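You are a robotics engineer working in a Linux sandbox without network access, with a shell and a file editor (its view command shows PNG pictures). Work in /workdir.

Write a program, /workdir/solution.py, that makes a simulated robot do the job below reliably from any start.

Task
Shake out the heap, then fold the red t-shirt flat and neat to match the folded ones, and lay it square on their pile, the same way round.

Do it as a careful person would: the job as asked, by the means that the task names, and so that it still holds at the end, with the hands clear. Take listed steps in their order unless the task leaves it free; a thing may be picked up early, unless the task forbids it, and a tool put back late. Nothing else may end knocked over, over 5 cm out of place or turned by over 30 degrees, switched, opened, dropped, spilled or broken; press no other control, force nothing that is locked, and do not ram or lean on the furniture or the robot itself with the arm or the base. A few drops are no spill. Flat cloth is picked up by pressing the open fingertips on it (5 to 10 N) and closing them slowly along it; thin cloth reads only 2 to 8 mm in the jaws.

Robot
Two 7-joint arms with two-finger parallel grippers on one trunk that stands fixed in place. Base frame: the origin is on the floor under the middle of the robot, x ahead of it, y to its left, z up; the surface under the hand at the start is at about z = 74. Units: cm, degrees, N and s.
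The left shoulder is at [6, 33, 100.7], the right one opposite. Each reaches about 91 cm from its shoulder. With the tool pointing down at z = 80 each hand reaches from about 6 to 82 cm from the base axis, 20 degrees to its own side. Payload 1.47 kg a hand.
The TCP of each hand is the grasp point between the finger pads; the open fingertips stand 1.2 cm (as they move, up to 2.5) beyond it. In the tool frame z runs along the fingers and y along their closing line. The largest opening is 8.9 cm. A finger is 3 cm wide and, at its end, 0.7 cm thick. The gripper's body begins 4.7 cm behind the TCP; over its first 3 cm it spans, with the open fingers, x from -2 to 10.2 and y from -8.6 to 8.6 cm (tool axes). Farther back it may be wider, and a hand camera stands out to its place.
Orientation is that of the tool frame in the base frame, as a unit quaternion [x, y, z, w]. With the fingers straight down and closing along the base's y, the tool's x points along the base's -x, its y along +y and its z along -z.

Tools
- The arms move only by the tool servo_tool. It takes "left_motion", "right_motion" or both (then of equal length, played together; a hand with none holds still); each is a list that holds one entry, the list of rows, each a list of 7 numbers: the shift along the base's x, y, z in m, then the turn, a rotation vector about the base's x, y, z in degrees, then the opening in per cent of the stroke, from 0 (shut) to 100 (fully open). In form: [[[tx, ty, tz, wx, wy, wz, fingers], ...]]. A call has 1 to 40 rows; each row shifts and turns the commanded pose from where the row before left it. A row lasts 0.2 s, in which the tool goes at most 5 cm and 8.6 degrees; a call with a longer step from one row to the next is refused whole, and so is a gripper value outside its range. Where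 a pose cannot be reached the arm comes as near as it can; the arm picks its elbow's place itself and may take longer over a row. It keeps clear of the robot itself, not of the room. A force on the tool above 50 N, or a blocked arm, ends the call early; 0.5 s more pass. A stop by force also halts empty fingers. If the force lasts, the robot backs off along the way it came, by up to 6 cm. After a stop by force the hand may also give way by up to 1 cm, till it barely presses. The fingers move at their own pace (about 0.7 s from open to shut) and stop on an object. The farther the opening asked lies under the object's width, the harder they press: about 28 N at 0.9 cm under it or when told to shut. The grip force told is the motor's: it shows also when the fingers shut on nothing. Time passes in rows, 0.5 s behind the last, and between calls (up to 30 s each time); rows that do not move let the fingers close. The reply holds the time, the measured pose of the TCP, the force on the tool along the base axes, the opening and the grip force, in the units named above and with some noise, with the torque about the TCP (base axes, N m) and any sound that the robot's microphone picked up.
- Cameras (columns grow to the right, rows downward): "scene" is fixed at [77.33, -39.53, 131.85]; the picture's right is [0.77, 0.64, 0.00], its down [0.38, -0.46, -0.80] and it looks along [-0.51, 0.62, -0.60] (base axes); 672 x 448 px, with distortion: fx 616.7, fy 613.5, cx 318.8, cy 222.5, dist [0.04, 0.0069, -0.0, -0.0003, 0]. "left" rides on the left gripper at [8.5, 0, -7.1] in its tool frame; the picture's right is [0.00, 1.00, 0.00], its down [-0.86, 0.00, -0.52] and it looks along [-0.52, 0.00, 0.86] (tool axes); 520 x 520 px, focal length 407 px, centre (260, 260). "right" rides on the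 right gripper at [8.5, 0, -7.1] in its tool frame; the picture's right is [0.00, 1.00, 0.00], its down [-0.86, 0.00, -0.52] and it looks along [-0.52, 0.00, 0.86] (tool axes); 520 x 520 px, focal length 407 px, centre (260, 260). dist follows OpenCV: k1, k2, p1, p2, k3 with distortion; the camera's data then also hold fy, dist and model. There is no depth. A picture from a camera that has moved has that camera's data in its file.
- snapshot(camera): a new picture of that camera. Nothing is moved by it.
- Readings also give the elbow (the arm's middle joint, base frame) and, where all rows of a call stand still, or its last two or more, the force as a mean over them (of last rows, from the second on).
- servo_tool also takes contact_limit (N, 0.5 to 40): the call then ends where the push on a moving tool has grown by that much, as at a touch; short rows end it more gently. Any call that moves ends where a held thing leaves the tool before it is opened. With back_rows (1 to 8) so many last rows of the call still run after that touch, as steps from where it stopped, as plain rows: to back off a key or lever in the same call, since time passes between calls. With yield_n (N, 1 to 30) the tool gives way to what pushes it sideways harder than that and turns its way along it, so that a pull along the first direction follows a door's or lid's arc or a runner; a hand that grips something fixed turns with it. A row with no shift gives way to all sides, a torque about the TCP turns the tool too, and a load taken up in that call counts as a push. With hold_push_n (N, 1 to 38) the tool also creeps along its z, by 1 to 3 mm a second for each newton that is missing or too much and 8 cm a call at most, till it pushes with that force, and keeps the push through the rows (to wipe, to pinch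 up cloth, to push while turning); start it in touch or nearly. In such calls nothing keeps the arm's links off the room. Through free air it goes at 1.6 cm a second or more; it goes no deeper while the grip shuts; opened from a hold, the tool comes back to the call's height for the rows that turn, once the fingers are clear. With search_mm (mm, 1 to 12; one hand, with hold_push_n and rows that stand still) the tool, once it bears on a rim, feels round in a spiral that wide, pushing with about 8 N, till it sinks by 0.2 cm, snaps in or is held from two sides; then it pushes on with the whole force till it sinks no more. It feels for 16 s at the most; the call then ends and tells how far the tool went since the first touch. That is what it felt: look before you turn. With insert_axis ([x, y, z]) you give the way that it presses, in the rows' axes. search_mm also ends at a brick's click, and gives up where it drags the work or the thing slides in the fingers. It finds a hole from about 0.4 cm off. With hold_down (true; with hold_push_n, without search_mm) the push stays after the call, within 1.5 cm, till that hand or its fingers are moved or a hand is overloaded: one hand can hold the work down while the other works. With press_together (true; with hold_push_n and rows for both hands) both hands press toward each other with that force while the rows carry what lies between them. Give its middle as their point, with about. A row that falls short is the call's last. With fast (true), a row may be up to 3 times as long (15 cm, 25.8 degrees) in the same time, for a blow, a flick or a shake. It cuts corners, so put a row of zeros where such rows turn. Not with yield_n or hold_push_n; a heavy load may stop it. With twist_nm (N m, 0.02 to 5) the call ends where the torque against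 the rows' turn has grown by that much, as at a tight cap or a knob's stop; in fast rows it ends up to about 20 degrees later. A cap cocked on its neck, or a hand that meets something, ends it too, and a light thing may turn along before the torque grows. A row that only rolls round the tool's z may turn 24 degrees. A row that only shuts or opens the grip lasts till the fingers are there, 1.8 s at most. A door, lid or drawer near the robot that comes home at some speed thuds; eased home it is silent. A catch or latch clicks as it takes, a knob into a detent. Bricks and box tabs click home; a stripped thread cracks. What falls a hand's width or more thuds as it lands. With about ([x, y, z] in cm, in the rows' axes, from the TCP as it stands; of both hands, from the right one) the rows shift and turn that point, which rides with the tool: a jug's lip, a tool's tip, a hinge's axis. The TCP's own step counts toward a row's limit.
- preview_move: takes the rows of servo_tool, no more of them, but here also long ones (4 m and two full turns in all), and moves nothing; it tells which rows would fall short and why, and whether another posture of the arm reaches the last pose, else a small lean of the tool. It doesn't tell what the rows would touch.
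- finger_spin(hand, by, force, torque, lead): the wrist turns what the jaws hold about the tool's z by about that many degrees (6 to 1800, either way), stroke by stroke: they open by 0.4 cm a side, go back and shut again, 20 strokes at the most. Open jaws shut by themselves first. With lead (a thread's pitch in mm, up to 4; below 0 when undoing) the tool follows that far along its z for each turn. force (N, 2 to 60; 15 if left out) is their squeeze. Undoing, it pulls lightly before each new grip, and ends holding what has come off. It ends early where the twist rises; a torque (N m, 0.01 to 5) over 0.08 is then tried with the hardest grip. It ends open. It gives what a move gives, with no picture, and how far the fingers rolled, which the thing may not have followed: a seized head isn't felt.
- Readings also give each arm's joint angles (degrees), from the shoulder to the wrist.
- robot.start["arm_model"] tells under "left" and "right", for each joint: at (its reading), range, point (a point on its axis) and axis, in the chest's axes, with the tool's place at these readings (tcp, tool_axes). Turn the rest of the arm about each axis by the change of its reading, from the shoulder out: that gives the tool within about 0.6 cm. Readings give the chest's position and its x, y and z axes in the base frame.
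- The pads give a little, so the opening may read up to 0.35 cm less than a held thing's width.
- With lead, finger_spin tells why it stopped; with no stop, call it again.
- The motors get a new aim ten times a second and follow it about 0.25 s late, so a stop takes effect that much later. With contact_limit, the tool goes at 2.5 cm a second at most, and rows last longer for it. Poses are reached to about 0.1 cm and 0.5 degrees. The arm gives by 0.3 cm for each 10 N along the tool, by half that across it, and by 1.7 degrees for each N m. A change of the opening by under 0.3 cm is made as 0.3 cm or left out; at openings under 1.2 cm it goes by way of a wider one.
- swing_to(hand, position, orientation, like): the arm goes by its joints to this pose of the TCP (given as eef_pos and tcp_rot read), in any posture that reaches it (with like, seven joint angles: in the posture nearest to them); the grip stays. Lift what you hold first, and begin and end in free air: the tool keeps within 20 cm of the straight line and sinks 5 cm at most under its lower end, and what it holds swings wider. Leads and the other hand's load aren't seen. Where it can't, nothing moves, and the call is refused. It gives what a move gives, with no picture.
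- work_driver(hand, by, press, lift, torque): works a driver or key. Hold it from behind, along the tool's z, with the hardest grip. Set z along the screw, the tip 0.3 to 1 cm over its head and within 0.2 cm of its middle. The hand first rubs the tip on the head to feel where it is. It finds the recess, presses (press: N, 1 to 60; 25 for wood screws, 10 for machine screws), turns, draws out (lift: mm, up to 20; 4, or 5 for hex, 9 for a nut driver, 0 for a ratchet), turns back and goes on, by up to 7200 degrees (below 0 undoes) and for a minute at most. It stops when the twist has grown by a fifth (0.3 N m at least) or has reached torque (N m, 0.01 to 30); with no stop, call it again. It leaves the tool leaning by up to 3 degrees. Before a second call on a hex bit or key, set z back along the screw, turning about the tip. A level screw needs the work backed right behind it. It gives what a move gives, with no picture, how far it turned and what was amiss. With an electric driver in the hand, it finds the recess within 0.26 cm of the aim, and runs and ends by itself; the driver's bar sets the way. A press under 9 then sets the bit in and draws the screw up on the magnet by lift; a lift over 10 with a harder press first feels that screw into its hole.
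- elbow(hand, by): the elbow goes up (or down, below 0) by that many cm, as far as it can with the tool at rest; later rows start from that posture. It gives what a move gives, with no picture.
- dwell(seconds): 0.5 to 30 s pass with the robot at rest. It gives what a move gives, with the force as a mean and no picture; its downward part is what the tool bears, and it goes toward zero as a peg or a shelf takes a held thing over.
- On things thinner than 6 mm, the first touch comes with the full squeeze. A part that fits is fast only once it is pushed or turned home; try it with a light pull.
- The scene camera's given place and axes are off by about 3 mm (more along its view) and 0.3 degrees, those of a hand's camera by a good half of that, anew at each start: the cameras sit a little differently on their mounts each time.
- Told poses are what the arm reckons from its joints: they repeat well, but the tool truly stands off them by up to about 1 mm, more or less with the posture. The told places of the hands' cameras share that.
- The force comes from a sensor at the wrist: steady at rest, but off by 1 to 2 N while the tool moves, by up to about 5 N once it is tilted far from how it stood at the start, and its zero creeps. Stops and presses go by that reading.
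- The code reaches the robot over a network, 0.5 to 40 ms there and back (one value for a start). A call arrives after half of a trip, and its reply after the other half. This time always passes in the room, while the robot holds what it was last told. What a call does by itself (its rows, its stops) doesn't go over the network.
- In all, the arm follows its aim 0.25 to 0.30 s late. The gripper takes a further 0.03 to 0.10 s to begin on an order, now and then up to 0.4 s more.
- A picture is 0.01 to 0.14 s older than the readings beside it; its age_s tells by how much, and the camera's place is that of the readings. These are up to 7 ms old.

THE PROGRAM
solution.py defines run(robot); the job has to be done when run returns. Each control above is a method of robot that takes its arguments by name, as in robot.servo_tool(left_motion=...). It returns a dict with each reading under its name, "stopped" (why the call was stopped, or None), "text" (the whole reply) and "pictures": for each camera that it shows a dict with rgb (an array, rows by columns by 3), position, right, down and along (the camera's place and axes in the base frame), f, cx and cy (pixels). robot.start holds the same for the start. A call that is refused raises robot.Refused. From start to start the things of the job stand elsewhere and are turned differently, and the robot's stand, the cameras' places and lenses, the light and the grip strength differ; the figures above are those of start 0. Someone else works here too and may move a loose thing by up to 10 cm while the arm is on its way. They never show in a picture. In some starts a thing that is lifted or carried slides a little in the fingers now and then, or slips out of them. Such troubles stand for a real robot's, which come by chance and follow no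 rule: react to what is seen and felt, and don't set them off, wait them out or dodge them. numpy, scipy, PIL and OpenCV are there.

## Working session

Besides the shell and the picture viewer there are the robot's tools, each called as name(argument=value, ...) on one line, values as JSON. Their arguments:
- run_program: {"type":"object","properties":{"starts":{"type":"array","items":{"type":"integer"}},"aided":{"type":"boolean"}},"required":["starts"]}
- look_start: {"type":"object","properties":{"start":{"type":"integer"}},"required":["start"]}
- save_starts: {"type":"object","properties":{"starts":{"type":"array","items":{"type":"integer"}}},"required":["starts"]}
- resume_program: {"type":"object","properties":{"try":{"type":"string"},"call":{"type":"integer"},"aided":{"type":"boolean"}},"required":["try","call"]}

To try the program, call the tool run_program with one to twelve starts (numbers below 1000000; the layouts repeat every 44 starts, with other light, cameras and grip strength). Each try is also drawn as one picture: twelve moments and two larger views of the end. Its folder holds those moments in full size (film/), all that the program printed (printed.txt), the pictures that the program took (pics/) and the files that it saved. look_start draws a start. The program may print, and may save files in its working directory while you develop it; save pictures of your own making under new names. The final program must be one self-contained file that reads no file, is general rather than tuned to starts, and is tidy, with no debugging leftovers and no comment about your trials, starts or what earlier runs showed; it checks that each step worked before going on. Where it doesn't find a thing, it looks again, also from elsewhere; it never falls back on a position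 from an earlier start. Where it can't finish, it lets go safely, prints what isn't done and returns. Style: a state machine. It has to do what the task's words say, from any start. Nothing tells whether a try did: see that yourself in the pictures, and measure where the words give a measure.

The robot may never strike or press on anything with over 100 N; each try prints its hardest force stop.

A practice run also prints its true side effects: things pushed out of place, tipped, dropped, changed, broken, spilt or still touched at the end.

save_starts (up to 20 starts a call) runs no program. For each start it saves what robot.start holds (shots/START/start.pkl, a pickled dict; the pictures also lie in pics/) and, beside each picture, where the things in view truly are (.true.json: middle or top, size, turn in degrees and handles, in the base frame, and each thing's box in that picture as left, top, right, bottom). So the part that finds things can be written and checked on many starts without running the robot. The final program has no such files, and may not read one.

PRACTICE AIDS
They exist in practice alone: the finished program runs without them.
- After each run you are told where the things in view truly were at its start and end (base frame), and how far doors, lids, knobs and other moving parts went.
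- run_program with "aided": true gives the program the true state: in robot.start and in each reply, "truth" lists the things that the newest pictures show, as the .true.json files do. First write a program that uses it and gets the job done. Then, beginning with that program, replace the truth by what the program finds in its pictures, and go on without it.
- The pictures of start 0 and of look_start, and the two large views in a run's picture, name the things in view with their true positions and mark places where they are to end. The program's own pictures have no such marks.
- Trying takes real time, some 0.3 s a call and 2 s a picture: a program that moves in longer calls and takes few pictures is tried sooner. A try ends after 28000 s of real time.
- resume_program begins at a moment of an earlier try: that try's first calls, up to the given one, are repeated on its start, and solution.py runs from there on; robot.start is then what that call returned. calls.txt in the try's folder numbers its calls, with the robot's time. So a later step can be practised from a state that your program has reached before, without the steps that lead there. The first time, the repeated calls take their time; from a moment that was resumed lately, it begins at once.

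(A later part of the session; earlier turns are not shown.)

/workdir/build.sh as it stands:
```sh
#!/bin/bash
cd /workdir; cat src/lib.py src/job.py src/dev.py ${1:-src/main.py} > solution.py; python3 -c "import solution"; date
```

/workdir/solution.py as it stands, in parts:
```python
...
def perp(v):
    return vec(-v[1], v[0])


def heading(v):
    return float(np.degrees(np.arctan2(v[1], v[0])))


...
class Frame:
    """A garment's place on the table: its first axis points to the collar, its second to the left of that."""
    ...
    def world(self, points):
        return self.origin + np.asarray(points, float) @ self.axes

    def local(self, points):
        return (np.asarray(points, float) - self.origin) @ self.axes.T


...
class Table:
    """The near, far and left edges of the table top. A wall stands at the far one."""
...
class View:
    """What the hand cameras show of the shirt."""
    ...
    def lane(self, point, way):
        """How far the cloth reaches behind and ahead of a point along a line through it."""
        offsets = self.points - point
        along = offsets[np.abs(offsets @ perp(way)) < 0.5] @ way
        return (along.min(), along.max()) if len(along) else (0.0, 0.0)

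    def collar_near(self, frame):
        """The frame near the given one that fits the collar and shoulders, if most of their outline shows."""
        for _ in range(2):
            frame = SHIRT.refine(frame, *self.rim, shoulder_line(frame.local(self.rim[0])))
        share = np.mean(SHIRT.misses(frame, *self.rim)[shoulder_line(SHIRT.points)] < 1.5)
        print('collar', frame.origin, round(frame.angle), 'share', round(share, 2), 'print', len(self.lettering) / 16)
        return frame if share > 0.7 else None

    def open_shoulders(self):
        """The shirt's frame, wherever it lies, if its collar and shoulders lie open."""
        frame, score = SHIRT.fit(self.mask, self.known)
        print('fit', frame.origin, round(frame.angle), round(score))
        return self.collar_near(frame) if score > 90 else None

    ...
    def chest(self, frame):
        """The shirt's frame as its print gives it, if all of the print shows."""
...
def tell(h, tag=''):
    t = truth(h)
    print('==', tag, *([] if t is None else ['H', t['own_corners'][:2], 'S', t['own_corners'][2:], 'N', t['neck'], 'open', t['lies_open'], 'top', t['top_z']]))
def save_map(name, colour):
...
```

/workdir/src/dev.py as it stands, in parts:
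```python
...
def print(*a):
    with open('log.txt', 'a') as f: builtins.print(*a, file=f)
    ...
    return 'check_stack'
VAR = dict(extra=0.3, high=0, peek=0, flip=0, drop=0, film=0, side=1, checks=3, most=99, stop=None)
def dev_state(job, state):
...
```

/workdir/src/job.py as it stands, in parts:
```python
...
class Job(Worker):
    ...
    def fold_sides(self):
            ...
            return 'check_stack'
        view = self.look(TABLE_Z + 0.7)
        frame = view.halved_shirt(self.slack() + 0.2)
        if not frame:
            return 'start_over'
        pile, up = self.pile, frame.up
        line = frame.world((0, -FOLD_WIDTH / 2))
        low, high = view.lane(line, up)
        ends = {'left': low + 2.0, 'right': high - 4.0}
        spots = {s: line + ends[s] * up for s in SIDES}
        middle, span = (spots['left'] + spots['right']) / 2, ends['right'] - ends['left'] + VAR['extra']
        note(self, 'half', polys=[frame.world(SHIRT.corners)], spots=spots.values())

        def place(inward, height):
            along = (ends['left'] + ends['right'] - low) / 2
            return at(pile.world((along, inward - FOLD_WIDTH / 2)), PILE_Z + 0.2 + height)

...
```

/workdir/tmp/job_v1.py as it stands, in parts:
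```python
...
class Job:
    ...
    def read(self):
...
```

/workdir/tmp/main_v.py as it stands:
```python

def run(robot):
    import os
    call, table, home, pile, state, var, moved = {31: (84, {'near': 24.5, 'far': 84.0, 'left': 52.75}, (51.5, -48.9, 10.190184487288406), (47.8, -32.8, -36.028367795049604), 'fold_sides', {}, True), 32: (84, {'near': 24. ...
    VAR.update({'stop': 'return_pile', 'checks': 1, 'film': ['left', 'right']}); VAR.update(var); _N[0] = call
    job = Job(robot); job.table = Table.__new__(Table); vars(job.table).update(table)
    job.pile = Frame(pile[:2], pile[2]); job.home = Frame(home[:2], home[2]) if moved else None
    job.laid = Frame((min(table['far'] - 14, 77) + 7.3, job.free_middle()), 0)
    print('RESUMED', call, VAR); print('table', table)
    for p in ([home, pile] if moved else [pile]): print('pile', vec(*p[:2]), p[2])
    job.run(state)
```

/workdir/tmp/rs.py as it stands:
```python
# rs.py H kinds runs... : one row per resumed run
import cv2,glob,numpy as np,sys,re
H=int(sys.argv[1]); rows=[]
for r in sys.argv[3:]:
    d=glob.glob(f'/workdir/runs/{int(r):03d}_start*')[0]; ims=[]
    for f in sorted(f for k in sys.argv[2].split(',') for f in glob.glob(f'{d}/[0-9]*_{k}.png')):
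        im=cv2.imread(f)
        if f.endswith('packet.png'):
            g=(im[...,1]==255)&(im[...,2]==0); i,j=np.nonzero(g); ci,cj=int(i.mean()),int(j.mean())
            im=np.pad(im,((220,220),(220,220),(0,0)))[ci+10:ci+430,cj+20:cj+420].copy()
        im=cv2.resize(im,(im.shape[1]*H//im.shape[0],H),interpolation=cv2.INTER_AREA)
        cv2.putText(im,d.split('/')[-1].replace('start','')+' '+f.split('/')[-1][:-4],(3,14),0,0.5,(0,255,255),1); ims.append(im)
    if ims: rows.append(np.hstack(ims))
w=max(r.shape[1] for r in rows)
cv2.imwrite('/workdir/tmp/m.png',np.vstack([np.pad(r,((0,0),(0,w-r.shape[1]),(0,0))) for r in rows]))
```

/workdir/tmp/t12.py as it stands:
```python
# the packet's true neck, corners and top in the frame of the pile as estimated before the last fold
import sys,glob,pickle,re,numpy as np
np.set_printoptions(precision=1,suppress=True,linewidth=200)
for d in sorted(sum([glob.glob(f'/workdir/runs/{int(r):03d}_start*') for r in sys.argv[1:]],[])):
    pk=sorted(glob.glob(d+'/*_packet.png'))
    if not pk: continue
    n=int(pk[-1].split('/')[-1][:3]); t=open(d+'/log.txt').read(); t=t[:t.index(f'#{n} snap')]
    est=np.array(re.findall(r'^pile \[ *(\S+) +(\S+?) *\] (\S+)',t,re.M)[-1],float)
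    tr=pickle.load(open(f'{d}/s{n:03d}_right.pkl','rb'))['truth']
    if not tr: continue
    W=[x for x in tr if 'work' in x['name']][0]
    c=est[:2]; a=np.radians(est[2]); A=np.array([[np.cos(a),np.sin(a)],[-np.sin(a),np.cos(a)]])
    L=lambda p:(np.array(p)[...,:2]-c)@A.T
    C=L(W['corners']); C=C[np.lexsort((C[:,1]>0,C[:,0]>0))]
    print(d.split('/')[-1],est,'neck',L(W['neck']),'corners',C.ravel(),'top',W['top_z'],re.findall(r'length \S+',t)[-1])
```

```bash
cd /workdir && for k in 10 3 33 35 38 5 7 8 9; do echo "== $k $(grep -h '^table' runs/026_start$k/log.txt)"; grep -h '^S \[\|^H \[\|^H span\|^== flat' runs/026_start$k/log.txt | tail -5 | sed 4d; done; sed -n '/STATE fold_half/,/STATE draw/p' runs/026_start9/log.txt | cut -c1-170
```

```text
== 10 table {'near': 34.75, 'far': 93.75, 'left': 58.0}
S [82.8 18.5] angle 2.0 taper -0.8 sides [-21.2  24.4] collar [ 0.3 -2. ] -2.0
== flat H [[31.1, 41.6, 56.0], [31.3, -1.5, 55.7]] S [[69.1, -4.9, 74.1], [70.3, 40.8, 74.5]] N [81.4, 15.9, 74.2] open 0.66 top 76.8
H span 46.1
H [72.5 21.7] 1 skew 0.9 length 35.1 sides [-22.4  25.8]
== 3 table {'near': 29.5, 'far': 89.0, 'left': 52.75}
S [81.6 12.5] angle 0.9 taper 0.8 sides [-21.6  24.6] collar [-0.5  0.9] 4.4
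== flat H [[27.7, 36.5, 60.6], [27.5, -7.6, 60.3]] S [[62.7, -14.9, 74.7], [63.8, 38.0, 74.1]] N [78.0, 11.6, 74.2] open 0.71 top 78.7
H span 46.6
H [67.8 23.3] 1 skew 0.6 length 36.2 sides [-24.3  24.7]
== 33 table {'near': 29.5, 'far': 89.25, 'left': 53.0}
S [83.1 12.5] angle -1.9 taper 1.9 sides [-22.4  23.7] collar [ 0.  -0.5] 1.4
== flat H [[25.0, 35.7, 61.6], [26.8, -6.7, 61.2]] S [[65.8, -13.1, 74.1], [67.9, 38.8, 74.1]] N [81.7, 11.9, 74.2] open 0.74 top 78.7
H span 46.5
H [67.4 23.8] -2 skew -2.6 length 36.3 sides [-26.2  22.9]
== 35 table {'near': 19.5, 'far': 79.5, 'left': 53.0}
S [72.2 12.2] angle -2.1 taper 1.5 sides [-22.3  23.1] collar [ 0.5 -0.8] 0.8
== flat H [[16.2, 37.8, 73.7], [12.2, -6.3, 74.1]] S [[55.9, -12.9, 74.1], [51.8, 32.0, 76.3]] N [70.8, 11.8, 74.2] open 0.79 top 78.5
H span 45.7
H [62.8 24.4] 0 skew -2.4 length 35.6 sides [-25.5  22.8]
== 38 table {'near': 24.25, 'far': 84.25, 'left': 47.25}
S [80.8  9.2] angle -4.2 taper 2.3 sides [-21.9  22.6] collar [-2.7  0.6] 7.4
== flat H [[20.8, 33.3, 65.7], [20.3, -7.1, 62.9]] S [[58.1, -5.4, 76.7], [62.8, 31.6, 74.1]] N [74.0, 8.9, 74.2] open 0.72 top 77.7
H span 44.5
H [62. 22.] 1 skew -1.0 length 35.3 sides [-24.2  23.6]
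== 5 table {'near': 30.0, 'far': 89.0, 'left': 52.75}
S [81.9 14.8] angle 2.2 taper 0.7 sides [-21.6  24.2] collar [ 0.8 -0.4] 0.4
== flat H [[27.8, 36.5, 59.2], [27.1, -6.4, 61.9]] S [[61.3, -11.4, 74.6], [69.0, 37.4, 74.1]] N [81.3, 14.4, 74.2] open 0.7 top 76.7
H span 46.5
H [68.2 22.9] 0 skew -1.2 length 36.0 sides [-24.4  24.1]
== 7 table {'near': 24.5, 'far': 84.0, 'left': 52.75}
S [77.2 12.1] angle -2.4 taper 4.2 sides [-22.8  23.1] collar [-1.3  0.5] 5.7
== flat H [[21.4, 34.9, 61.4], [21.6, -6.9, 60.2]] S [[61.3, -14.8, 74.1], [63.7, 35.8, 74.1]] N [72.1, 11.6, 74.2] open 0.72 top 78.2
H span 46.4
H [62.8 23.4] 0 skew -0.4 length 36.1 sides [-24.7  23.6]
== 8 table {'near': 24.75, 'far': 84.5, 'left': 48.5}
S [78.2  9.1] angle -1.2 taper -1.3 sides [-23.   23.7] collar [-0.3 -0.5] 4.2
== flat H [[21.8, 32.4, 61.1], [21.0, -11.4, 61.2]] S [[60.2, -17.8, 74.5], [64.1, 33.6, 74.5]] N [76.8, 8.3, 74.2] open 0.74 top 78.9
H span 46.3
H [62.7 23.6] -1 skew -2.3 length 35.6 sides [-25.3  23.2]
== 9 table {'near': 34.5, 'far': 93.25, 'left': 47.75}
S [82.1  8.8] angle 2.3 taper -0.2 sides [-21.7  24.1] collar [ 0.3 -1.5] 1.0
== flat H [[31.1, 31.2, 55.7], [31.5, -10.6, 55.7]] S [[69.8, -16.8, 74.8], [64.9, 36.2, 75.1]] N [81.4, 6.8, 74.2] open 0.66 top 77.8
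H span 46.4
H [72.7 21.2] 2 skew 2.7 length 36.1 sides [-22.3  25.9]
STATE fold_half
#48 servo n=12  t=111.2 (+3.8, wall 3/936) 
     l [ 51.5  25.8 133. ] F[0.3 0.2 0.1] w8.88 j[ 14 -22   0  95  -9  68  14] e[  0  34 130]
     r [ 51.5 -12.2 133.1] F[-0.1 -0.2  0.7] w8.88 j[ 25 -12   7  84 -19  73  32] e[  5 -33 130]
#49 snap left
#50 snap right
fit [81.5 11.6] 6 117
collar [82.5  7.3] 3 share 1.0 print 33.375
S [82.1  8.8] angle 2.3 taper -0.2 sides [-21.7  24.1] collar [ 0.3 -1.5] 1.0
== flat H [[31.1, 31.2, 55.7], [31.5, -10.6, 55.7]] S [[69.8, -16.8, 74.8], [64.9, 36.2, 75.1]] N [81.4, 6.8, 74.2] open 0.66 top 77.8
#51 swing n=0  t=114.7 (+3.5, wall 2/940) 
     l [46.9 29.  94.1] F[ 0.2  0.1 -0.1] w8.88 j[ 12 -10  -7 132  -1  58 -81] e[  6  34 131]
  stance left [46.8 29. ] -88 0
#52 swing n=0  t=118.2 (+3.5, wall 2/942) 
     r [ 48.5 -12.8  94.2] F[-0.2  0.   0.2] w8.88 j[ 25   2   0 119   0  59 -67] e[ 12 -30 130]
  stance right [ 48.5 -12.8] 92 0
#53 servo n=6  t=120.0 (+1.8, wall 5/947) 
     l [46.7 29.  77.1] F[0.2 0.  0. ] w5.0 j[ 12  11  -6 142   2  28 -84] e[ 16  31 128]
     r [ 48.5 -12.8  77.1] F[-0.3  0.2  0.3] w4.96 j[ 24  19   1 128  -1  32 -66] e[ 19 -27 127]
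#54 servo n=4 {'hold_push_n': 7.0, 'insert_axis': [0, 0, -1]} t=121.3 (+1.3, wall 10/957) 
     l [46.9 29.  76.5] F[-1.4  1.1  9.5] w5.08 j[ 12  12  -6 141   3  27 -84] e[ 17  31 128]
     r [ 48.6 -12.7  76.6] F[-2.  -1.3  9.1] w5.04 j[ 24  20   1 128  -1  32 -66] e[ 20 -27 126]
#55 servo n=5 {'hold_push_n': 7.0, 'insert_axis': [0, 0, -1]} t=128.5 (+7.2, wall 76/1034) 
     l [46.9 29.  76.8] F[0.6 0.  5.8] w0.36 j[ 12  11  -6 142   2  26 -84] e[ 17  31 128]
     r [ 48.6 -12.7  76.8] F[0.1 0.1 7.2] w0.44 j[ 24  20   1 128  -1  31 -66] e[ 19 -27 126]
#56 servo n=9  t=131.0 (+2.5, wall 38/1071) 
     l [ 56.6  29.7 115.7] F[ 0.1 -0.3 -1. ] w0.36 j[  9  10  -6  73   1  98 -84] e[ 16  32 129]
     r [ 58.4 -12.7 115.7] F[-0.4  0.3 -0.4] w0.4 j[ 20  16   2  66  -1  92 -70] e[ 18 -28 127]
#57 servo n=4  t=133.1 (+2.1, wall 26/1097) 
     l [ 59.6  42.9 125.9] F[ 0.4 -0.2 -0.6] w0.36 j[   0    5  -12   69    1   85 -102] e[ 14  34 129]
     r [ 59.5   0.4 125.9] F[ 0.2  0.5 -0.9] w0.4 j[ 27  12   6  66  -2  68 -57] e[ 16 -27 128]
#58 servo n=1 {'contact_limit': 2.5} t=135.0 (+1.9, wall 19/1116) STOP stopped in row 1 (left hand): the force on the tool changed by as much as was asked; the commanded 
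     l [ 59.6  45.1 126. ] F[ 0.3 -2.1 -0.5] w0.36 j[  -2    6  -13   68    3   85 -104] e[ 14  34 129]
     r [ 59.5  -1.9 125.9] F[-0.2  2.  -0.6] w0.4 j[ 25   9   6  70   0  68 -60] e[ 15 -28 129]
     TEXT stopped in row 1 (left hand): the force on the tool changed by as much as was asked; the commanded pose now lies on the row's line, as far along as the tool got
H span 46.4
#59 servo n=5 {'fast': True} t=136.6 (+1.6, wall 18/1134) 
     l [ 59.4  45.  126.4] F[-0.1 -2.4  1.2] w0.36 j[  -2    6  -12   68    3   85 -104] e[ 14  34 129]
     r [ 59.3  -1.9 126.8] F[-2.   1.5  0.7] w0.4 j[ 24   9   7  70   0  68 -60] e[ 15 -28 129]
#60 servo n=6  t=138.4 (+1.8, wall 21/1155) 
     l [ 83.6  45.  114.9] F[-0.3 -1.3  1.2] w0.36 j[  -3   33   -9   64    7   35 -102] e[ 26  35 122]
     r [ 83.7  -1.4 114.6] F[-0.6  1.1  1.3] w0.36 j[ 20  41   3  66  -6   5 -64] e[ 28 -25 119]
#61 servo n=16  t=142.1 (+3.7, wall 41/1196) 
     l [37.6 45.  77.3] F[ 1.2 -0.8  3.1] w0.36 j[ -15   -2    2  162   74    7 -175] e[ 10  34 130]
     r [37.7 -1.4 77.1] F[0.4 2.  1. ] w0.36 j[ 78  15 -32 142 -55  13  12] e[ 11 -22 128]
#62 servo n=2  t=144.3 (+2.2, wall 18/1214) 
     l [37.5 45.1 77.2] F[ 0.4 -0.1  0.1] w3.48 j[ -15   -2    2  161   75    7 -176] e[ 10  34 130]
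     r [37.6 -1.5 77.1] F[ 0.6 -1.   2.4] w3.44 j[ 78  15 -32 142 -55  13  11] e[ 11 -22 128]
#63 servo n=3  t=146.3 (+2.0, wall 10/1224) 
     l [36.4 45.2 89. ] F[0.3 0.1 0. ] w3.48 j[ -32  -33    8  166   26   34 -135] e[ -4  26 128]
     r [36.3 -1.4 88.8] F[0.4 0.  0.4] w3.44 j[ 78  -8 -26 143 -43  35  -4] e[  8 -33 130]
STATE draw_pile
```

```bash
cd /workdir && cat tmp/t10.py; cat tmp/t13.py; ls runs | awk -F_ '{print $1}' | uniq -c | tr '\n' ' '
```

```text
import sys; sys.path[:0]=['/workdir']
import solution
from solution import *
import builtins,glob,re,os
solution.print=lambda *a:None; last=['']
def say(*a): last[0]=' '.join(map(str,a))
solution.say=say
for d in sorted(x for r in sys.argv[2:] for x in glob.glob(f'/workdir/runs/{r}*')):
    t=open(d+'/log.txt').read()
    T=Table.__new__(Table); vars(T).update(eval(re.search(r'table (\{.*\})',t)[1]))
    m=re.search(r'pile \[ *(\S+) +(\S+?) *\] (\S+)',t); pile=Frame((float(m[1]),float(m[2])),float(m[3]))
    for f in sorted(x for k in sys.argv[1].split(',') for x in glob.glob(f'{d}/*_{k}.png')):
        n=int(os.path.basename(f)[:3]); kind=f.split('_')[-1][:-4]; last[0]=''
        L=lambda n,c:pickle.load(open(f'{d}/s{n:03d}_{c}.pkl','rb'))['pic']
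        if kind=='packet':
            m=re.findall(r'^pile \[ *(\S+) +(\S+?) *\] (\S+)',t[:t.index(f'#{n} snap')],re.M)[-1]
            r=View([L(n,'right')],T,None,PILE_Z+2).is_stacked(Frame((float(m[0]),float(m[1])),float(m[2])))
        else:
            v=View([L(n-1,'left'),L(n,'right')],T,pile,74.7 if kind=='halved' else 74.4)
            if kind=='flat': c=v.open_shoulders(); r=c and v.spread_shirt(c,1)
            else: r=v.halved_shirt(1)
        builtins.print(d.split('/')[-1].replace('start',''),'ok' if r else 'NO',last[0])
import sys; sys.path[:0]=['/workdir']
import solution
from solution import *
import builtins,glob,re,os
solution.print=solution.say=lambda *a:None
P_=builtins.print
def letter(v):
    L=v.lettering
    if len(L)<200: return None
    L=L[np.linalg.norm(L-np.median(L,axis=0),axis=1)<12]
    c=L.mean(0); e=np.linalg.svd(L-c,full_matrices=False)[2][0]; e=e*np.sign(e[1]); s=(L-c)@e; t=(L-c)@perp(e)
    lo,hi=np.percentile(s,[1,99])
    return Frame(c+e*(lo+hi)/2,heading(-perp(e))),hi-lo,t.std()
for r in sys.argv[1:]:
  for d in sorted(glob.glob(f'/workdir/runs/{r}_start*')):
    t=open(d+'/log.txt').read()
    T=Table.__new__(Table); vars(T).update(eval(re.search(r'table (\{.*\})',t)[1]))
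    m=re.search(r'pile \[ *(\S+) +(\S+?) *\] (\S+)',t); pile=Frame((float(m[1]),float(m[2])),float(m[3]))
    line=''
    for f in sorted(glob.glob(f'{d}/*_flat.png')+glob.glob(f'{d}/*_halved.png')):
            kind=f.split('_')[-1][:-4]
            n=int(os.path.basename(f)[:3]); z=74.7 if kind=='halved' else 74.4
            P=[pickle.load(open(f'{d}/s{n-1:03d}_left.pkl','rb'))['pic'],pickle.load(open(f'{d}/s{n:03d}_right.pkl','rb'))['pic']]
            v=View(P,T,pile,z); lt=letter(v)
            if lt is None: continue
            F,w,sd=lt
            c=v.collar_near(Frame(F.world((22,0)),F.angle))
            cs='none' if c is None else f'{F.local(c.origin)} {c.angle-F.angle:+.1f}'
            if kind=='flat':
                sp=np.array(re.findall(r'stance \w+ \[ *(\S+) +(\S+?) *\]',t[t.index(f'#{n} snap'):])[:2],float)
                E=np.array([v.lane(F.world((u,0)),perp(F.up)) for u in np.arange(-10,-23,-2.)])
                sl=np.degrees(np.polyfit(np.arange(-10,-23,-2.),E,1)[0])
                sl_=F.local(sp) if len(sp)==2 else np.zeros((2,2))
                line=f"{d[-11:].replace('start','').strip('/s')} S a{F.angle:+.1f} w{w:.1f} sd{sd:.2f} c{cs} E{E[2]} sl{sl} pin{sl_[:,0]}"
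            else:
                ds=[v.lane(F.world((0,q)),F.up)[0] for q in (14,-14)]
                P_(line,f'| H a{F.angle:+.1f} w{w:.1f} c{cs} fold{vec(*ds)} E{vec(*v.lane(F.world((-10,0)),perp(F.up)))}')
      1 002       1 005       2 006       4 007       1 008       1 009       1 010       1 011       1 012       4 013      12 014      11 015       8 016      12 017       1 018       1 019       1 020       1 021       1 022       1 023       1 024       1 025      12 026       1 027       1 028       1 029       1 030       1 031       1 032 
```

```bash
cd /workdir && cat > tmp/t17.py <<'E'
# S-lay features against the hem's true skew after the half fold
import sys; sys.path[:0]=['/workdir']
import solution
from solution import *
import builtins,glob,re,os
solution.print=solution.say=lambda *a:None
P_=builtins.print
rows=[]
for r in sys.argv[1:]:
  for d in sorted(glob.glob(f'/workdir/runs/{r}_start*')):
    t=open(d+'/log.txt').read()
    m=re.search(r'table (\{.*\})',t)
    T=Table.__new__(Table); vars(T).update(eval(m[1]))
    m=re.search(r'pile \[ *(\S+) +(\S+?) *\] (\S+)',t); pile=Frame((float(m[1]),float(m[2])),float(m[3]))
    S=None
    for f in sorted(glob.glob(f'{d}/*_flat.png')+glob.glob(f'{d}/*_halved.png')):
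            kind=f.split('_')[-1][:-4]
            n=int(os.path.basename(f)[:3]); z=74.7 if kind=='halved' else 74.4
            R=pickle.load(open(f'{d}/s{n:03d}_right.pkl','rb'))
            if not R['truth']: continue
            W=[x for x in R['truth'] if 'work' in x['name']][0]
            v=View([pickle.load(open(f'{d}/s{n-1:03d}_left.pkl','rb'))['pic'],R['pic']],T,pile,z)
            if kind=='flat':
                S=None
                c=v.open_shoulders(); F=c and v.chest(c)
                if not F: continue
                seg=t[t.index(f'#{n} snap'):]
                sp=np.array(re.findall(r'stance \w+ \[ *(\S+) +(\S+?) *\]',seg)[:2],float)
                if len(sp)<2: continue
                us=np.arange(-32,-47,-1.); us=us[F.world(np.c_[us,0*us])[:,0]>T.near+2]
                E=np.array([v.lane(F.world((u,0)),perp(F.up)) for u in us]); sl=np.degrees(np.polyfit(us,E,1)[0])+F.angle
                used=heading(-perp(sp[0]-sp[1]))
                oc=np.array(W['own_corners'])
                S=dict(pr=F.angle,col=c.angle,sr=sl[0],sl=sl[1],mid=E.mean(),used=used,depth=F.local(sp).mean(0)[0],hemz=oc[0,2]-oc[1,2],hemy=oc[:2,1].mean()-sp[:,1].mean())
            elif S:
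                near=v.points[v.points[:,0]<v.points[:,0].min()+8]
                c=v.collar_near(Frame((near[:,0].min()+35.8,(near[:,1].min()+near[:,1].max())/2),0)); ch=c and v.chest(c)
                if not ch: continue
                ax=Frame(c.origin,(c.angle+ch.angle)/2)
                ln=[-v.lane(ax.world((0,q)),ax.up)[0] for q in (-14,14)]; sk=np.degrees(np.arctan2(ln[1]-ln[0],28))
                fr=Frame(ax.origin,ax.angle+sk); lo,hi=v.lane(fr.world((4-35.8,0)),perp(fr.up)); mid=(lo+hi)/2
                hem=fr.local(np.array(W['own_corners'])[:2,:2]); hem=hem[np.argsort(-hem[:,1])]
                P_(d[-13:].split('/')[-1].replace('start',''),' '.join(f'{k} {x:+.1f}' for k,x in S.items()),f'| skew {sk:+.1f} len {np.mean(ln):.1f} mid {mid:+.1f} hemshift {hem[:,1].mean()-mid:+.1f} du {hem[0,0]-hem[1,0]:+.1f} hemu {hem[:,0].mean():.1f} w {hem[0,1]-hem[1,1]:.1f}')
E
cd tmp/w && python3 ../t17.py 016 017 026
```

```text
016_0 pr -2.3 col -0.2 sr -1.7 sl -3.0 mid +0.1 used -3.1 depth -35.4 hemz +0.0 hemy +1.8 | skew -1.7 len 36.6 mid -0.9 hemshift +0.2 du +0.3 hemu -7.2 w 47.2
016_1 pr +3.4 col +0.5 sr +13.7 sl +5.2 mid +0.6 used -178.3 depth -36.2 hemz -9.6 hemy -5.2 | skew -11.6 len 39.9 mid -7.2 hemshift -3.8 du +7.9 hemu -14.7 w 44.5
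016_2 pr -4.0 col -1.7 sr -6.6 sl +2.7 mid +0.9 used -6.3 depth -35.1 hemz +0.8 hemy +0.5 | skew -2.3 len 36.7 mid -0.7 hemshift +1.0 du +3.2 hemu -9.4 w 43.4
016_23 pr -1.4 col +2.2 sr -4.3 sl -4.6 mid +0.6 used -3.6 depth -34.9 hemz +1.7 hemy +2.6 | skew -0.8 len 36.3 mid -0.3 hemshift +0.3 du +3.0 hemu -7.9 w 45.4
016_30 pr -2.8 col +2.2 sr -5.3 sl -5.0 mid +1.5 used -4.3 depth -36.1 hemz +1.9 hemy +2.7 | skew -1.0 len 36.8 mid -0.3 hemshift +0.9 du -0.0 hemu -8.7 w 45.6
016_37 pr +6.1 col +2.9 sr +13.4 sl +3.9 mid +1.7 used -177.9 depth -36.2 hemz -10.0 hemy -5.0 | skew -10.7 len 39.0 mid -6.6 hemshift -2.9 du +9.6 hemu -14.1 w 44.1
016_6 pr +0.7 col +7.5 sr -3.6 sl -1.4 mid +0.9 used -178.7 depth -36.6 hemz +0.1 hemy -0.2 | skew -4.2 len 37.1 mid -1.9 hemshift +0.9 du -1.1 hemu -11.6 w 45.9
016_9 pr +6.9 col +4.9 sr +12.2 sl +1.0 mid +1.8 used -179.0 depth -35.5 hemz -7.0 hemy -4.2 | skew -8.4 len 39.0 mid -4.7 hemshift -4.2 du +7.1 hemu -13.5 w 44.7
017_0 pr -1.0 col +2.6 sr -0.3 sl -0.0 mid +1.0 used +0.1 depth -35.8 hemz -0.3 hemy +1.2 | skew -0.4 len 37.9 mid -0.8 hemshift +2.4 du -0.7 hemu -9.9 w 45.6
017_1 pr -0.3 col -1.5 sr -2.2 sl -2.3 mid +1.3 used -2.1 depth -35.0 hemz +0.3 hemy +0.9 | skew -1.6 len 35.7 mid -0.5 hemshift -1.0 du +1.2 hemu -4.9 w 46.9
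017_16 pr +0.7 col +0.8 sr +0.3 sl +0.0 mid +1.2 used -0.1 depth -35.3 hemz -1.2 hemy +0.1 | skew -4.3 len 37.6 mid -2.8 hemshift +0.3 du +2.7 hemu -8.8 w 44.7
017_2 pr +0.8 col +0.1 sr -1.3 sl -1.4 mid +0.5 used -0.8 depth -35.0 hemz -1.4 hemy +1.2 | skew -4.0 len 37.1 mid -2.0 hemshift -1.1 du +2.4 hemu -9.0 w 46.4
017_2 pr +2.6 col +2.1 sr -0.5 sl +1.7 mid +1.9 used +0.8 depth -35.4 hemz -2.9 hemy -1.1 | skew -1.9 len 36.4 mid -0.9 hemshift +0.0 du +0.9 hemu -9.3 w 46.9
017_20 pr +0.1 col +3.9 sr -1.8 sl -2.0 mid +1.0 used +0.3 depth -35.7 hemz -0.9 hemy +0.0 | skew +0.0 len 37.3 mid +0.0 hemshift +0.8 du +0.8 hemu -9.2 w 46.9
017_27 pr -0.7 col +1.8 sr -3.8 sl +0.0 mid +1.1 used -0.3 depth -36.1 hemz +1.8 hemy -0.2 | skew +0.3 len 37.3 mid +0.4 hemshift +0.1 du -1.4 hemu -8.7 w 46.5
017_30 pr +1.7 col +2.4 sr +0.0 sl -3.9 mid -0.1 used +0.6 depth -35.3 hemz -1.2 hemy +1.9 | skew -0.3 len 36.1 mid +0.4 hemshift +0.4 du -2.6 hemu -7.9 w 45.1
017_34 pr -1.2 col -1.1 sr -5.1 sl -4.1 mid +1.8 used -3.8 depth -34.8 hemz +1.5 hemy +2.2 | skew -0.5 len 36.0 mid +0.3 hemshift -0.7 du +3.1 hemu -5.4 w 46.1
017_37 pr +1.6 col +1.2 sr +1.1 sl -1.4 mid +0.6 used +0.7 depth -35.0 hemz -3.0 hemy -0.7 | skew -0.3 len 36.4 mid -0.3 hemshift -0.4 du +2.2 hemu -6.9 w 47.6
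017_9 pr +3.9 col +3.2 sr -3.2 sl -1.7 mid +2.8 used -0.4 depth -34.9 hemz -0.2 hemy +1.8 | skew -1.7 len 36.2 mid -0.9 hemshift +1.0 du +1.8 hemu -6.4 w 44.1
026_10 pr +2.0 col +0.0 sr -3.7 sl -4.1 mid +1.7 used +1.9 depth -34.4 hemz +0.3 hemy +1.6 | skew +0.7 len 35.2 mid +1.7 hemshift +2.0 du -2.9 hemu -5.1 w 46.5
026_24 pr +1.1 col +10.3 sr +1.6 sl +1.3 mid -0.0 used +1.1 depth -34.4 hemz -3.4 hemy -0.9 | skew -4.2 len 36.4 mid -2.8 hemshift -0.8 du +1.4 hemu -6.3 w 45.3
026_3 pr +0.9 col +5.3 sr -1.6 sl -2.0 mid +1.4 used +0.9 depth -34.4 hemz +0.3 hemy +1.3 | skew +0.5 len 36.2 mid +0.2 hemshift +1.0 du +0.7 hemu -6.8 w 47.7
026_33 pr -1.9 col -0.5 sr -2.9 sl -1.8 mid +0.6 used -1.8 depth -34.4 hemz +0.4 hemy +0.4 | skew -2.6 len 36.3 mid -1.7 hemshift +1.4 du +1.0 hemu -5.5 w 44.3
026_35 pr -2.1 col -1.3 sr -3.8 sl -2.2 mid +0.4 used -2.2 depth -34.4 hemz -0.4 hemy +2.0 | skew -2.4 len 35.6 mid -1.3 hemshift +0.1 du +1.1 hemu -4.8 w 46.1
026_38 pr -4.2 col +3.2 sr -3.3 sl -2.0 mid +0.4 used -4.2 depth -34.4 hemz +2.8 hemy +0.8 | skew -1.0 len 35.3 mid -0.2 hemshift -1.6 du +1.0 hemu -4.9 w 46.3
026_5 pr +2.2 col +2.6 sr -0.7 sl -0.0 mid +1.3 used +2.1 depth -34.4 hemz -2.7 hemy +0.5 | skew -0.7 len 35.9 mid -0.1 hemshift +1.7 du -0.8 hemu -6.0 w 47.5
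026_7 pr -2.4 col +3.3 sr -3.2 sl -0.4 mid +0.1 used -2.3 depth -34.4 hemz +1.2 hemy +0.3 | skew -0.4 len 36.1 mid -0.5 hemshift +0.5 du +0.3 hemu -6.3 w 47.1
026_8 pr -1.2 col +3.0 sr -1.3 sl -3.0 mid +0.4 used -1.2 depth -34.4 hemz -0.1 hemy +0.5 | skew -2.2 len 35.7 mid -1.0 hemshift -0.2 du +0.8 hemu -6.0 w 46.6
026_9 pr +2.3 col +3.3 sr -4.3 sl -4.4 mid +1.2 used +2.3 depth -34.4 hemz +0.0 hemy +2.2 | skew +2.7 len 36.1 mid +1.8 hemshift +3.0 du -2.7 hemu -6.2 w 46.7
```

```bash
cd /workdir/tmp/w && python3 ../t17.py 016 017 026 > ../t17.txt; python3 - <<'E'
import numpy as np,re
R=[]
for l in open('../t17.txt'):
    a,b=l.split('|'); a=a.split()[1:]; b=b.split()
    d={k:float(v) for k,v in zip(a[::2],a[1::2])}; d.update({'H'+k:float(v) for k,v in zip(b[::2],b[1::2])})
    if abs(d['used'])>90 or abs(d['sr']-d['sl'])>6: continue
    R.append(d)
G=lambda k:np.array([r[k] for r in R])
tot=G('Hmid')+G('Hhemshift'); sd=(G('sr')+G('sl'))/2
for name,y in (('total',tot),('skew',G('Hskew')),('du',G('Hdu')),('hemshift',G('Hhemshift'))):
  for feats in (('used','pr','sd'),('used','pr','sd','col'),('used','pr','sd','mid')):
    X=np.column_stack([sd if f=='sd' else G(f) for f in feats]+[np.ones(len(R))])
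    c,*_=np.linalg.lstsq(X,y,rcond=None); print(name,feats,c.round(2),'res',(X@c-y).std().round(2),'sd',y.std().round(2),len(R))
X=np.column_stack([G('depth'),np.ones(len(R))])
for k in ('Hlen','Hhemu'):
    c,*_=np.linalg.lstsq(X,G(k),rcond=None); print(k,c.round(2),(X@c-G(k)).std().round(2))
E
```

```text
total ('used', 'pr', 'sd') [ 1.09 -0.35 -1.   -1.27] res 0.93 sd 1.87 24
total ('used', 'pr', 'sd', 'col') [ 1.1  -0.36 -0.99 -0.02 -1.21] res 0.93 sd 1.87 24
total ('used', 'pr', 'sd', 'mid') [ 1.21 -0.59 -0.92  0.71 -1.69] res 0.85 sd 1.87 24
skew ('used', 'pr', 'sd') [ 0.79 -0.34 -0.77 -2.12] res 1.07 sd 1.6 24
skew ('used', 'pr', 'sd', 'col') [ 0.76 -0.32 -0.8   0.06 -2.3 ] res 1.06 sd 1.6 24
skew ('used', 'pr', 'sd', 'mid') [ 0.85 -0.47 -0.73  0.39 -2.35] res 1.05 sd 1.6 24
du ('used', 'pr', 'sd') [-1.16  0.62  0.57  0.83] res 1.07 sd 1.67 24
du ('used', 'pr', 'sd', 'col') [-1.17  0.63  0.57  0.01  0.81] res 1.06 sd 1.67 24
du ('used', 'pr', 'sd', 'mid') [-1.14  0.57  0.59  0.14  0.75] res 1.06 sd 1.67 24
hemshift ('used', 'pr', 'sd') [ 0.62 -0.22 -0.4   0.11] res 0.76 sd 1.11 24
hemshift ('used', 'pr', 'sd', 'col') [ 0.63 -0.22 -0.39 -0.01  0.14] res 0.76 sd 1.11 24
hemshift ('used', 'pr', 'sd', 'mid') [ 0.71 -0.4  -0.34  0.53 -0.2 ] res 0.71 sd 1.11 24
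Hlen [-0.89  5.34] 0.46
Hhemu [ 2.22 70.6 ] 0.95
```

```bash
cd /workdir && python3 - <<'E'
j=open('src/job.py').read()
j=j.replace("ends = {'left': low + 2.0, 'right': high - 4.0}","ends = {'left': low + VAR['li'], 'right': high - VAR['ri']}")
open('src/job.py','w').write(j)
d=open('src/dev.py').read()
d=d.replace("VAR = dict(extra","VAR = dict(li=2.0, ri=4.0, extra")
open('src/dev.py','w').write(d)
E
python3 tmp/mkres.py "dict(stop='return_pile',checks=1)" "[('026_start7','fold_sides',0,dict(ri=6.0)),('026_start7','fold_sides',0,dict(ri=6.0,li=3.5))]" && ./build.sh tmp/main_v.py
```

```text
33 026_start7 84
34 026_start7 84
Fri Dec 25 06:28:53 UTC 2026
```

resume_program(try="026_start7", call=84, aided=true)

```text
start 7: the program ran to its end; ended at 242 s after 22 calls; force stops 0; side effects: shirt pile was pushed out of place; picture: runs/033_start7/film.png
truly, at the start (base frame, cm): red work t-shirt middle [47.3, -8.2, 78.4], its own corners (two of the hem, then the upper outer ends) [[56.7, -7.5, 74.3], [46.3, -10.1, 74.2], [55.4, 4.3, 75.2], [54.2, -14.2, 74.1]], the middle of its top edge [36.4, -5.1, 74.4], 12% lying open; folded red t-shirt middle [51.8, -49.0, 76.9], turned -79.0 degrees; folded red t-shirt middle [53.1, -47.6, 74.9], turned -82.0 degrees
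truly, at the end (base frame, cm): red work t-shirt middle [46.6, -32.4, 79.2], its own corners (two of the hem, then the upper outer ends) [[58.6, -39.3, 78.1], [54.4, -44.7, 78.1], [53.1, -33.8, 79.2], [46.5, -39.8, 78.0]], the middle of its top edge [61.2, -42.4, 78.1], 28% lying open
H [62.8 23.4] 0 skew -0.5 length 36.1 sides [-24.6  23.6]
near [-17.9 -18.1 -17.9 -17.9] far [16.2 17.7 17.4 15.8] right [-12.8 -14.7 -13.8] left [12.9 13.5 13.2] top 82.7
over 0.0 chest [-1.3  0. ] -0.7
```

resume_program(try="026_start7", call=84, aided=true)

```text
start 7: the program ran to its end; ended at 233 s after 22 calls; force stops 0; side effects: shirt pile was pushed out of place; picture: runs/034_start7/film.png
truly, at the start (base frame, cm): red work t-shirt middle [47.3, -8.2, 78.4], its own corners (two of the hem, then the upper outer ends) [[56.7, -7.5, 74.3], [46.3, -10.1, 74.2], [55.4, 4.3, 75.2], [54.2, -14.2, 74.1]], the middle of its top edge [36.4, -5.1, 74.4], 12% lying open; folded red t-shirt middle [51.8, -49.0, 76.9], turned -79.0 degrees; folded red t-shirt middle [53.1, -47.6, 74.9], turned -82.0 degrees
truly, at the end (base frame, cm): red work t-shirt middle [46.5, -32.1, 79.1], its own corners (two of the hem, then the upper outer ends) [[59.3, -38.0, 78.1], [54.5, -44.8, 78.1], [53.2, -33.8, 78.7], [47.3, -38.9, 78.0]], the middle of its top edge [61.0, -42.4, 78.1], 29% lying open
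H [62.8 23.4] 0 skew -0.4 length 36.0 sides [-24.9  23.6]
near [-18.3 -18.5 -17.7 -18.2] far [15.6 17.4 17.  15.2] right [-12.9 -14.8 -14.3] left [13.4 14.  14. ] top 83.0
over 0.0 chest [-1.4  0.3] 0.2
```

```bash
cd /workdir && python3 tmp/t16.py 33 34; python3 tmp/t12.py 33 34; python3 tmp/rs.py 330 packet,side 33 34
```

```text
start7 H [ 11.8  23.5  11.5 -23.6   2.6 -28.5   4.4  26.2] 77.7 P [12.6  1.1 12.3 -5.7  4.9  2.3  3.1 -6.4] 82.7 wl 0.48 0.48 wr 0.63 0.59
start7 H [ 11.8  23.5  11.5 -23.6   2.6 -28.5   4.4  26.2] 77.7 P [12.4  2.6 12.5 -5.8  5.   2.4  3.2 -5.2] 83.0 wl 0.44 0.44 wr 0.63 0.63
033_start7 [ 47.8 -32.8 -36. ] neck [16.5  0.1] corners [-17.9 -12.1 -17.1  12.3  15.  -13.5  16.2  13.1] top 82.7 length 36.1
034_start7 [ 47.8 -32.8 -36. ] neck [16.3  0. ] corners [-17.4 -12.3 -17.4  12.6  15.  -14.5  15.3  14.3] top 83.0 length 36.0
```

View /workdir/tmp/m.png

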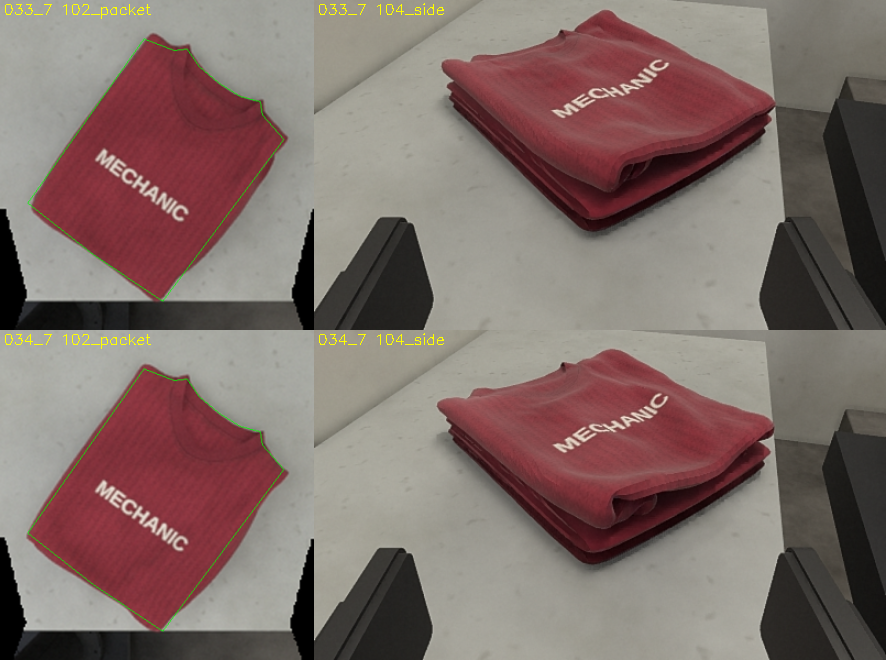

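```bash
cd /workdir && python3 tmp/sheet.py 026 heap,tail,diag,flat 150 1700 7 8 13 38 40 24; for k in 13 38 40 24; do echo "== $k"; grep -h '^STATE\|^SETBACK\|^D span\|^fit' runs/026_start$k/log.txt | sed 's/STATE //' | tr '\n' ';' | cut -c1-1500; echo; done
```

```text
== 13
survey;shake_out;fit [36.8 -8.4] -173 56;D span 64.6;spread;fit [56.2 -8.4] -47 158;fold_half;fit [77.5 10.7] 0 153;turn_over;fit [77.5 10.7] 0 151;spread;fit [51.1 24.1] 84 84;shake_out;fit [51.1 24. ] 84 83;D span 68.9;spread;fit [ 37.6 -19.9] -64 164;SETBACK in spread a hand is empty;spread;fit [ 33.9 -21.1] -70 139;SETBACK in spread a move was cut short;spread;fit [ 33.9 -21.1] -70 138;SETBACK in spread a move was cut short;spread;fit [ 33.9 -21.1] -70 138;SETBACK in spread a move was cut short;spread;fit [ 33.8 -21.2] -70 139;SETBACK in spread a move was cut short;spread;fit [ 33.9 -21.1] -70 138;shake_out;fit [ 33.9 -21.1] -70 139;D span 65.6;spread;fit [26.5 43.6] 90 101;shake_out;fit [26.4 43.7] 90 102;D span 70.6;spread;fit [52.6 -9.1] -43 146;fold_half;fit [77.6 10.9] 0 161;spread;fit [77.6 10.9] 0 161;fold_half;fit [77.2 15. ] 3 140;draw_pile;

== 38
survey;shake_out;fit [56.7 -8.1] 7 58;D span 72.0;spread;fit [ 50.1 -18.7] -50 187;fold_half;fit [77.8  7.2] -3 159;turn_over;fit [77.7  7.1] -3 160;spread;fit [ 43.9 -13. ] -93 87;shake_out;fit [ 44. -13.] -93 88;D span 58.4;spread;fit [ 44.6 -21.6] -65 146;fold_half;fit [77.6  5.3] -3 116;spread;fit [77.6  5.4] -3 116;fold_half;fit [77.4  7.7] 2 124;spread;fit [77.5  7.7] 2 124;fold_half;fit [78.1 10.9] 0 111;draw_pile;fold_sides;check_stack;return_pile;

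== 40
survey;shake_out;fit [ 36.4 -19.9] -114 52;D span 71.4;spread;fit [ 51.  -18.2] -51 185;fold_half;fit [77.7  6.1] -4 166;SETBACK in fold_half test;fold_half;fit [51.3 10.1] -75 58;spread;fit [39.8 28.1] 103 57;shake_out;fit [39.8 28.1] 104 57;SETBACK in shake_out the shirt is not in view;shake_out;fit [41.6 26.2] 102 77;SETBACK in shake_out the shirt is not in view;shake_out;fit [45.2  4. ] -91 61;D span 66.6;spread;fit [50.8 31.3] 55 85;shake_out;fit [50.8 31.3] 55 85;D span 68.8;spread;fit [ 45.5 -21.3] -55 127;fold_half;fit [77.7  5.6] 0 147;spread;fit [77.8  5.4] 0 145;fold_half;fit [77.8  7.6] 1 144;spread;fit [77.8  7.6] 1 145;fold_half;fit [78.2 10. ] 4 119;spread;fit [78.2 10.1] 4 118;fold_half;fit [22.3  7.6] -175 101;spread;fit [22.1 12.6] 178 102;shake_out;

== 24
survey;shake_out;fit [41.2 -8.8] -173 57;D span 68.0;spread;fit [60.7 -9.7] -47 171;SETBACK in spread a move was cut short;spread;fit [ 59.5 -11. ] -50 174;fold_half;fit [83.  18.6] 7 122;draw_pile;fold_sides;SETBACK in fold_sides test;fold_sides;start_over;shake_out;fit [62.8  9.2] -123 68;D span 68.0;spread;fit [ 43.5 -17.4] -71 96;SETBACK in spread a hand is empty;spread;fit [50.7 51. ] 94 79;shake_out;fit [50.6 51. ] 94 79;D span 68.5;spread;fit [66.6 20.4] 19 95;fold_half;fit [ 62.6 -11.7] -84 105;spread;fit [ 63.6 -11.5] -83 103;fold_half;fit [55.7 32.9] 136 103;spread;fit [55.7 33. ] 136 104;shake_out;fit [55.7 33. ] 136 103;D span 65.9;spread;fit [ 50.6 -13.5] -68 90;SETBACK in spread a hand is empty;spread;
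```

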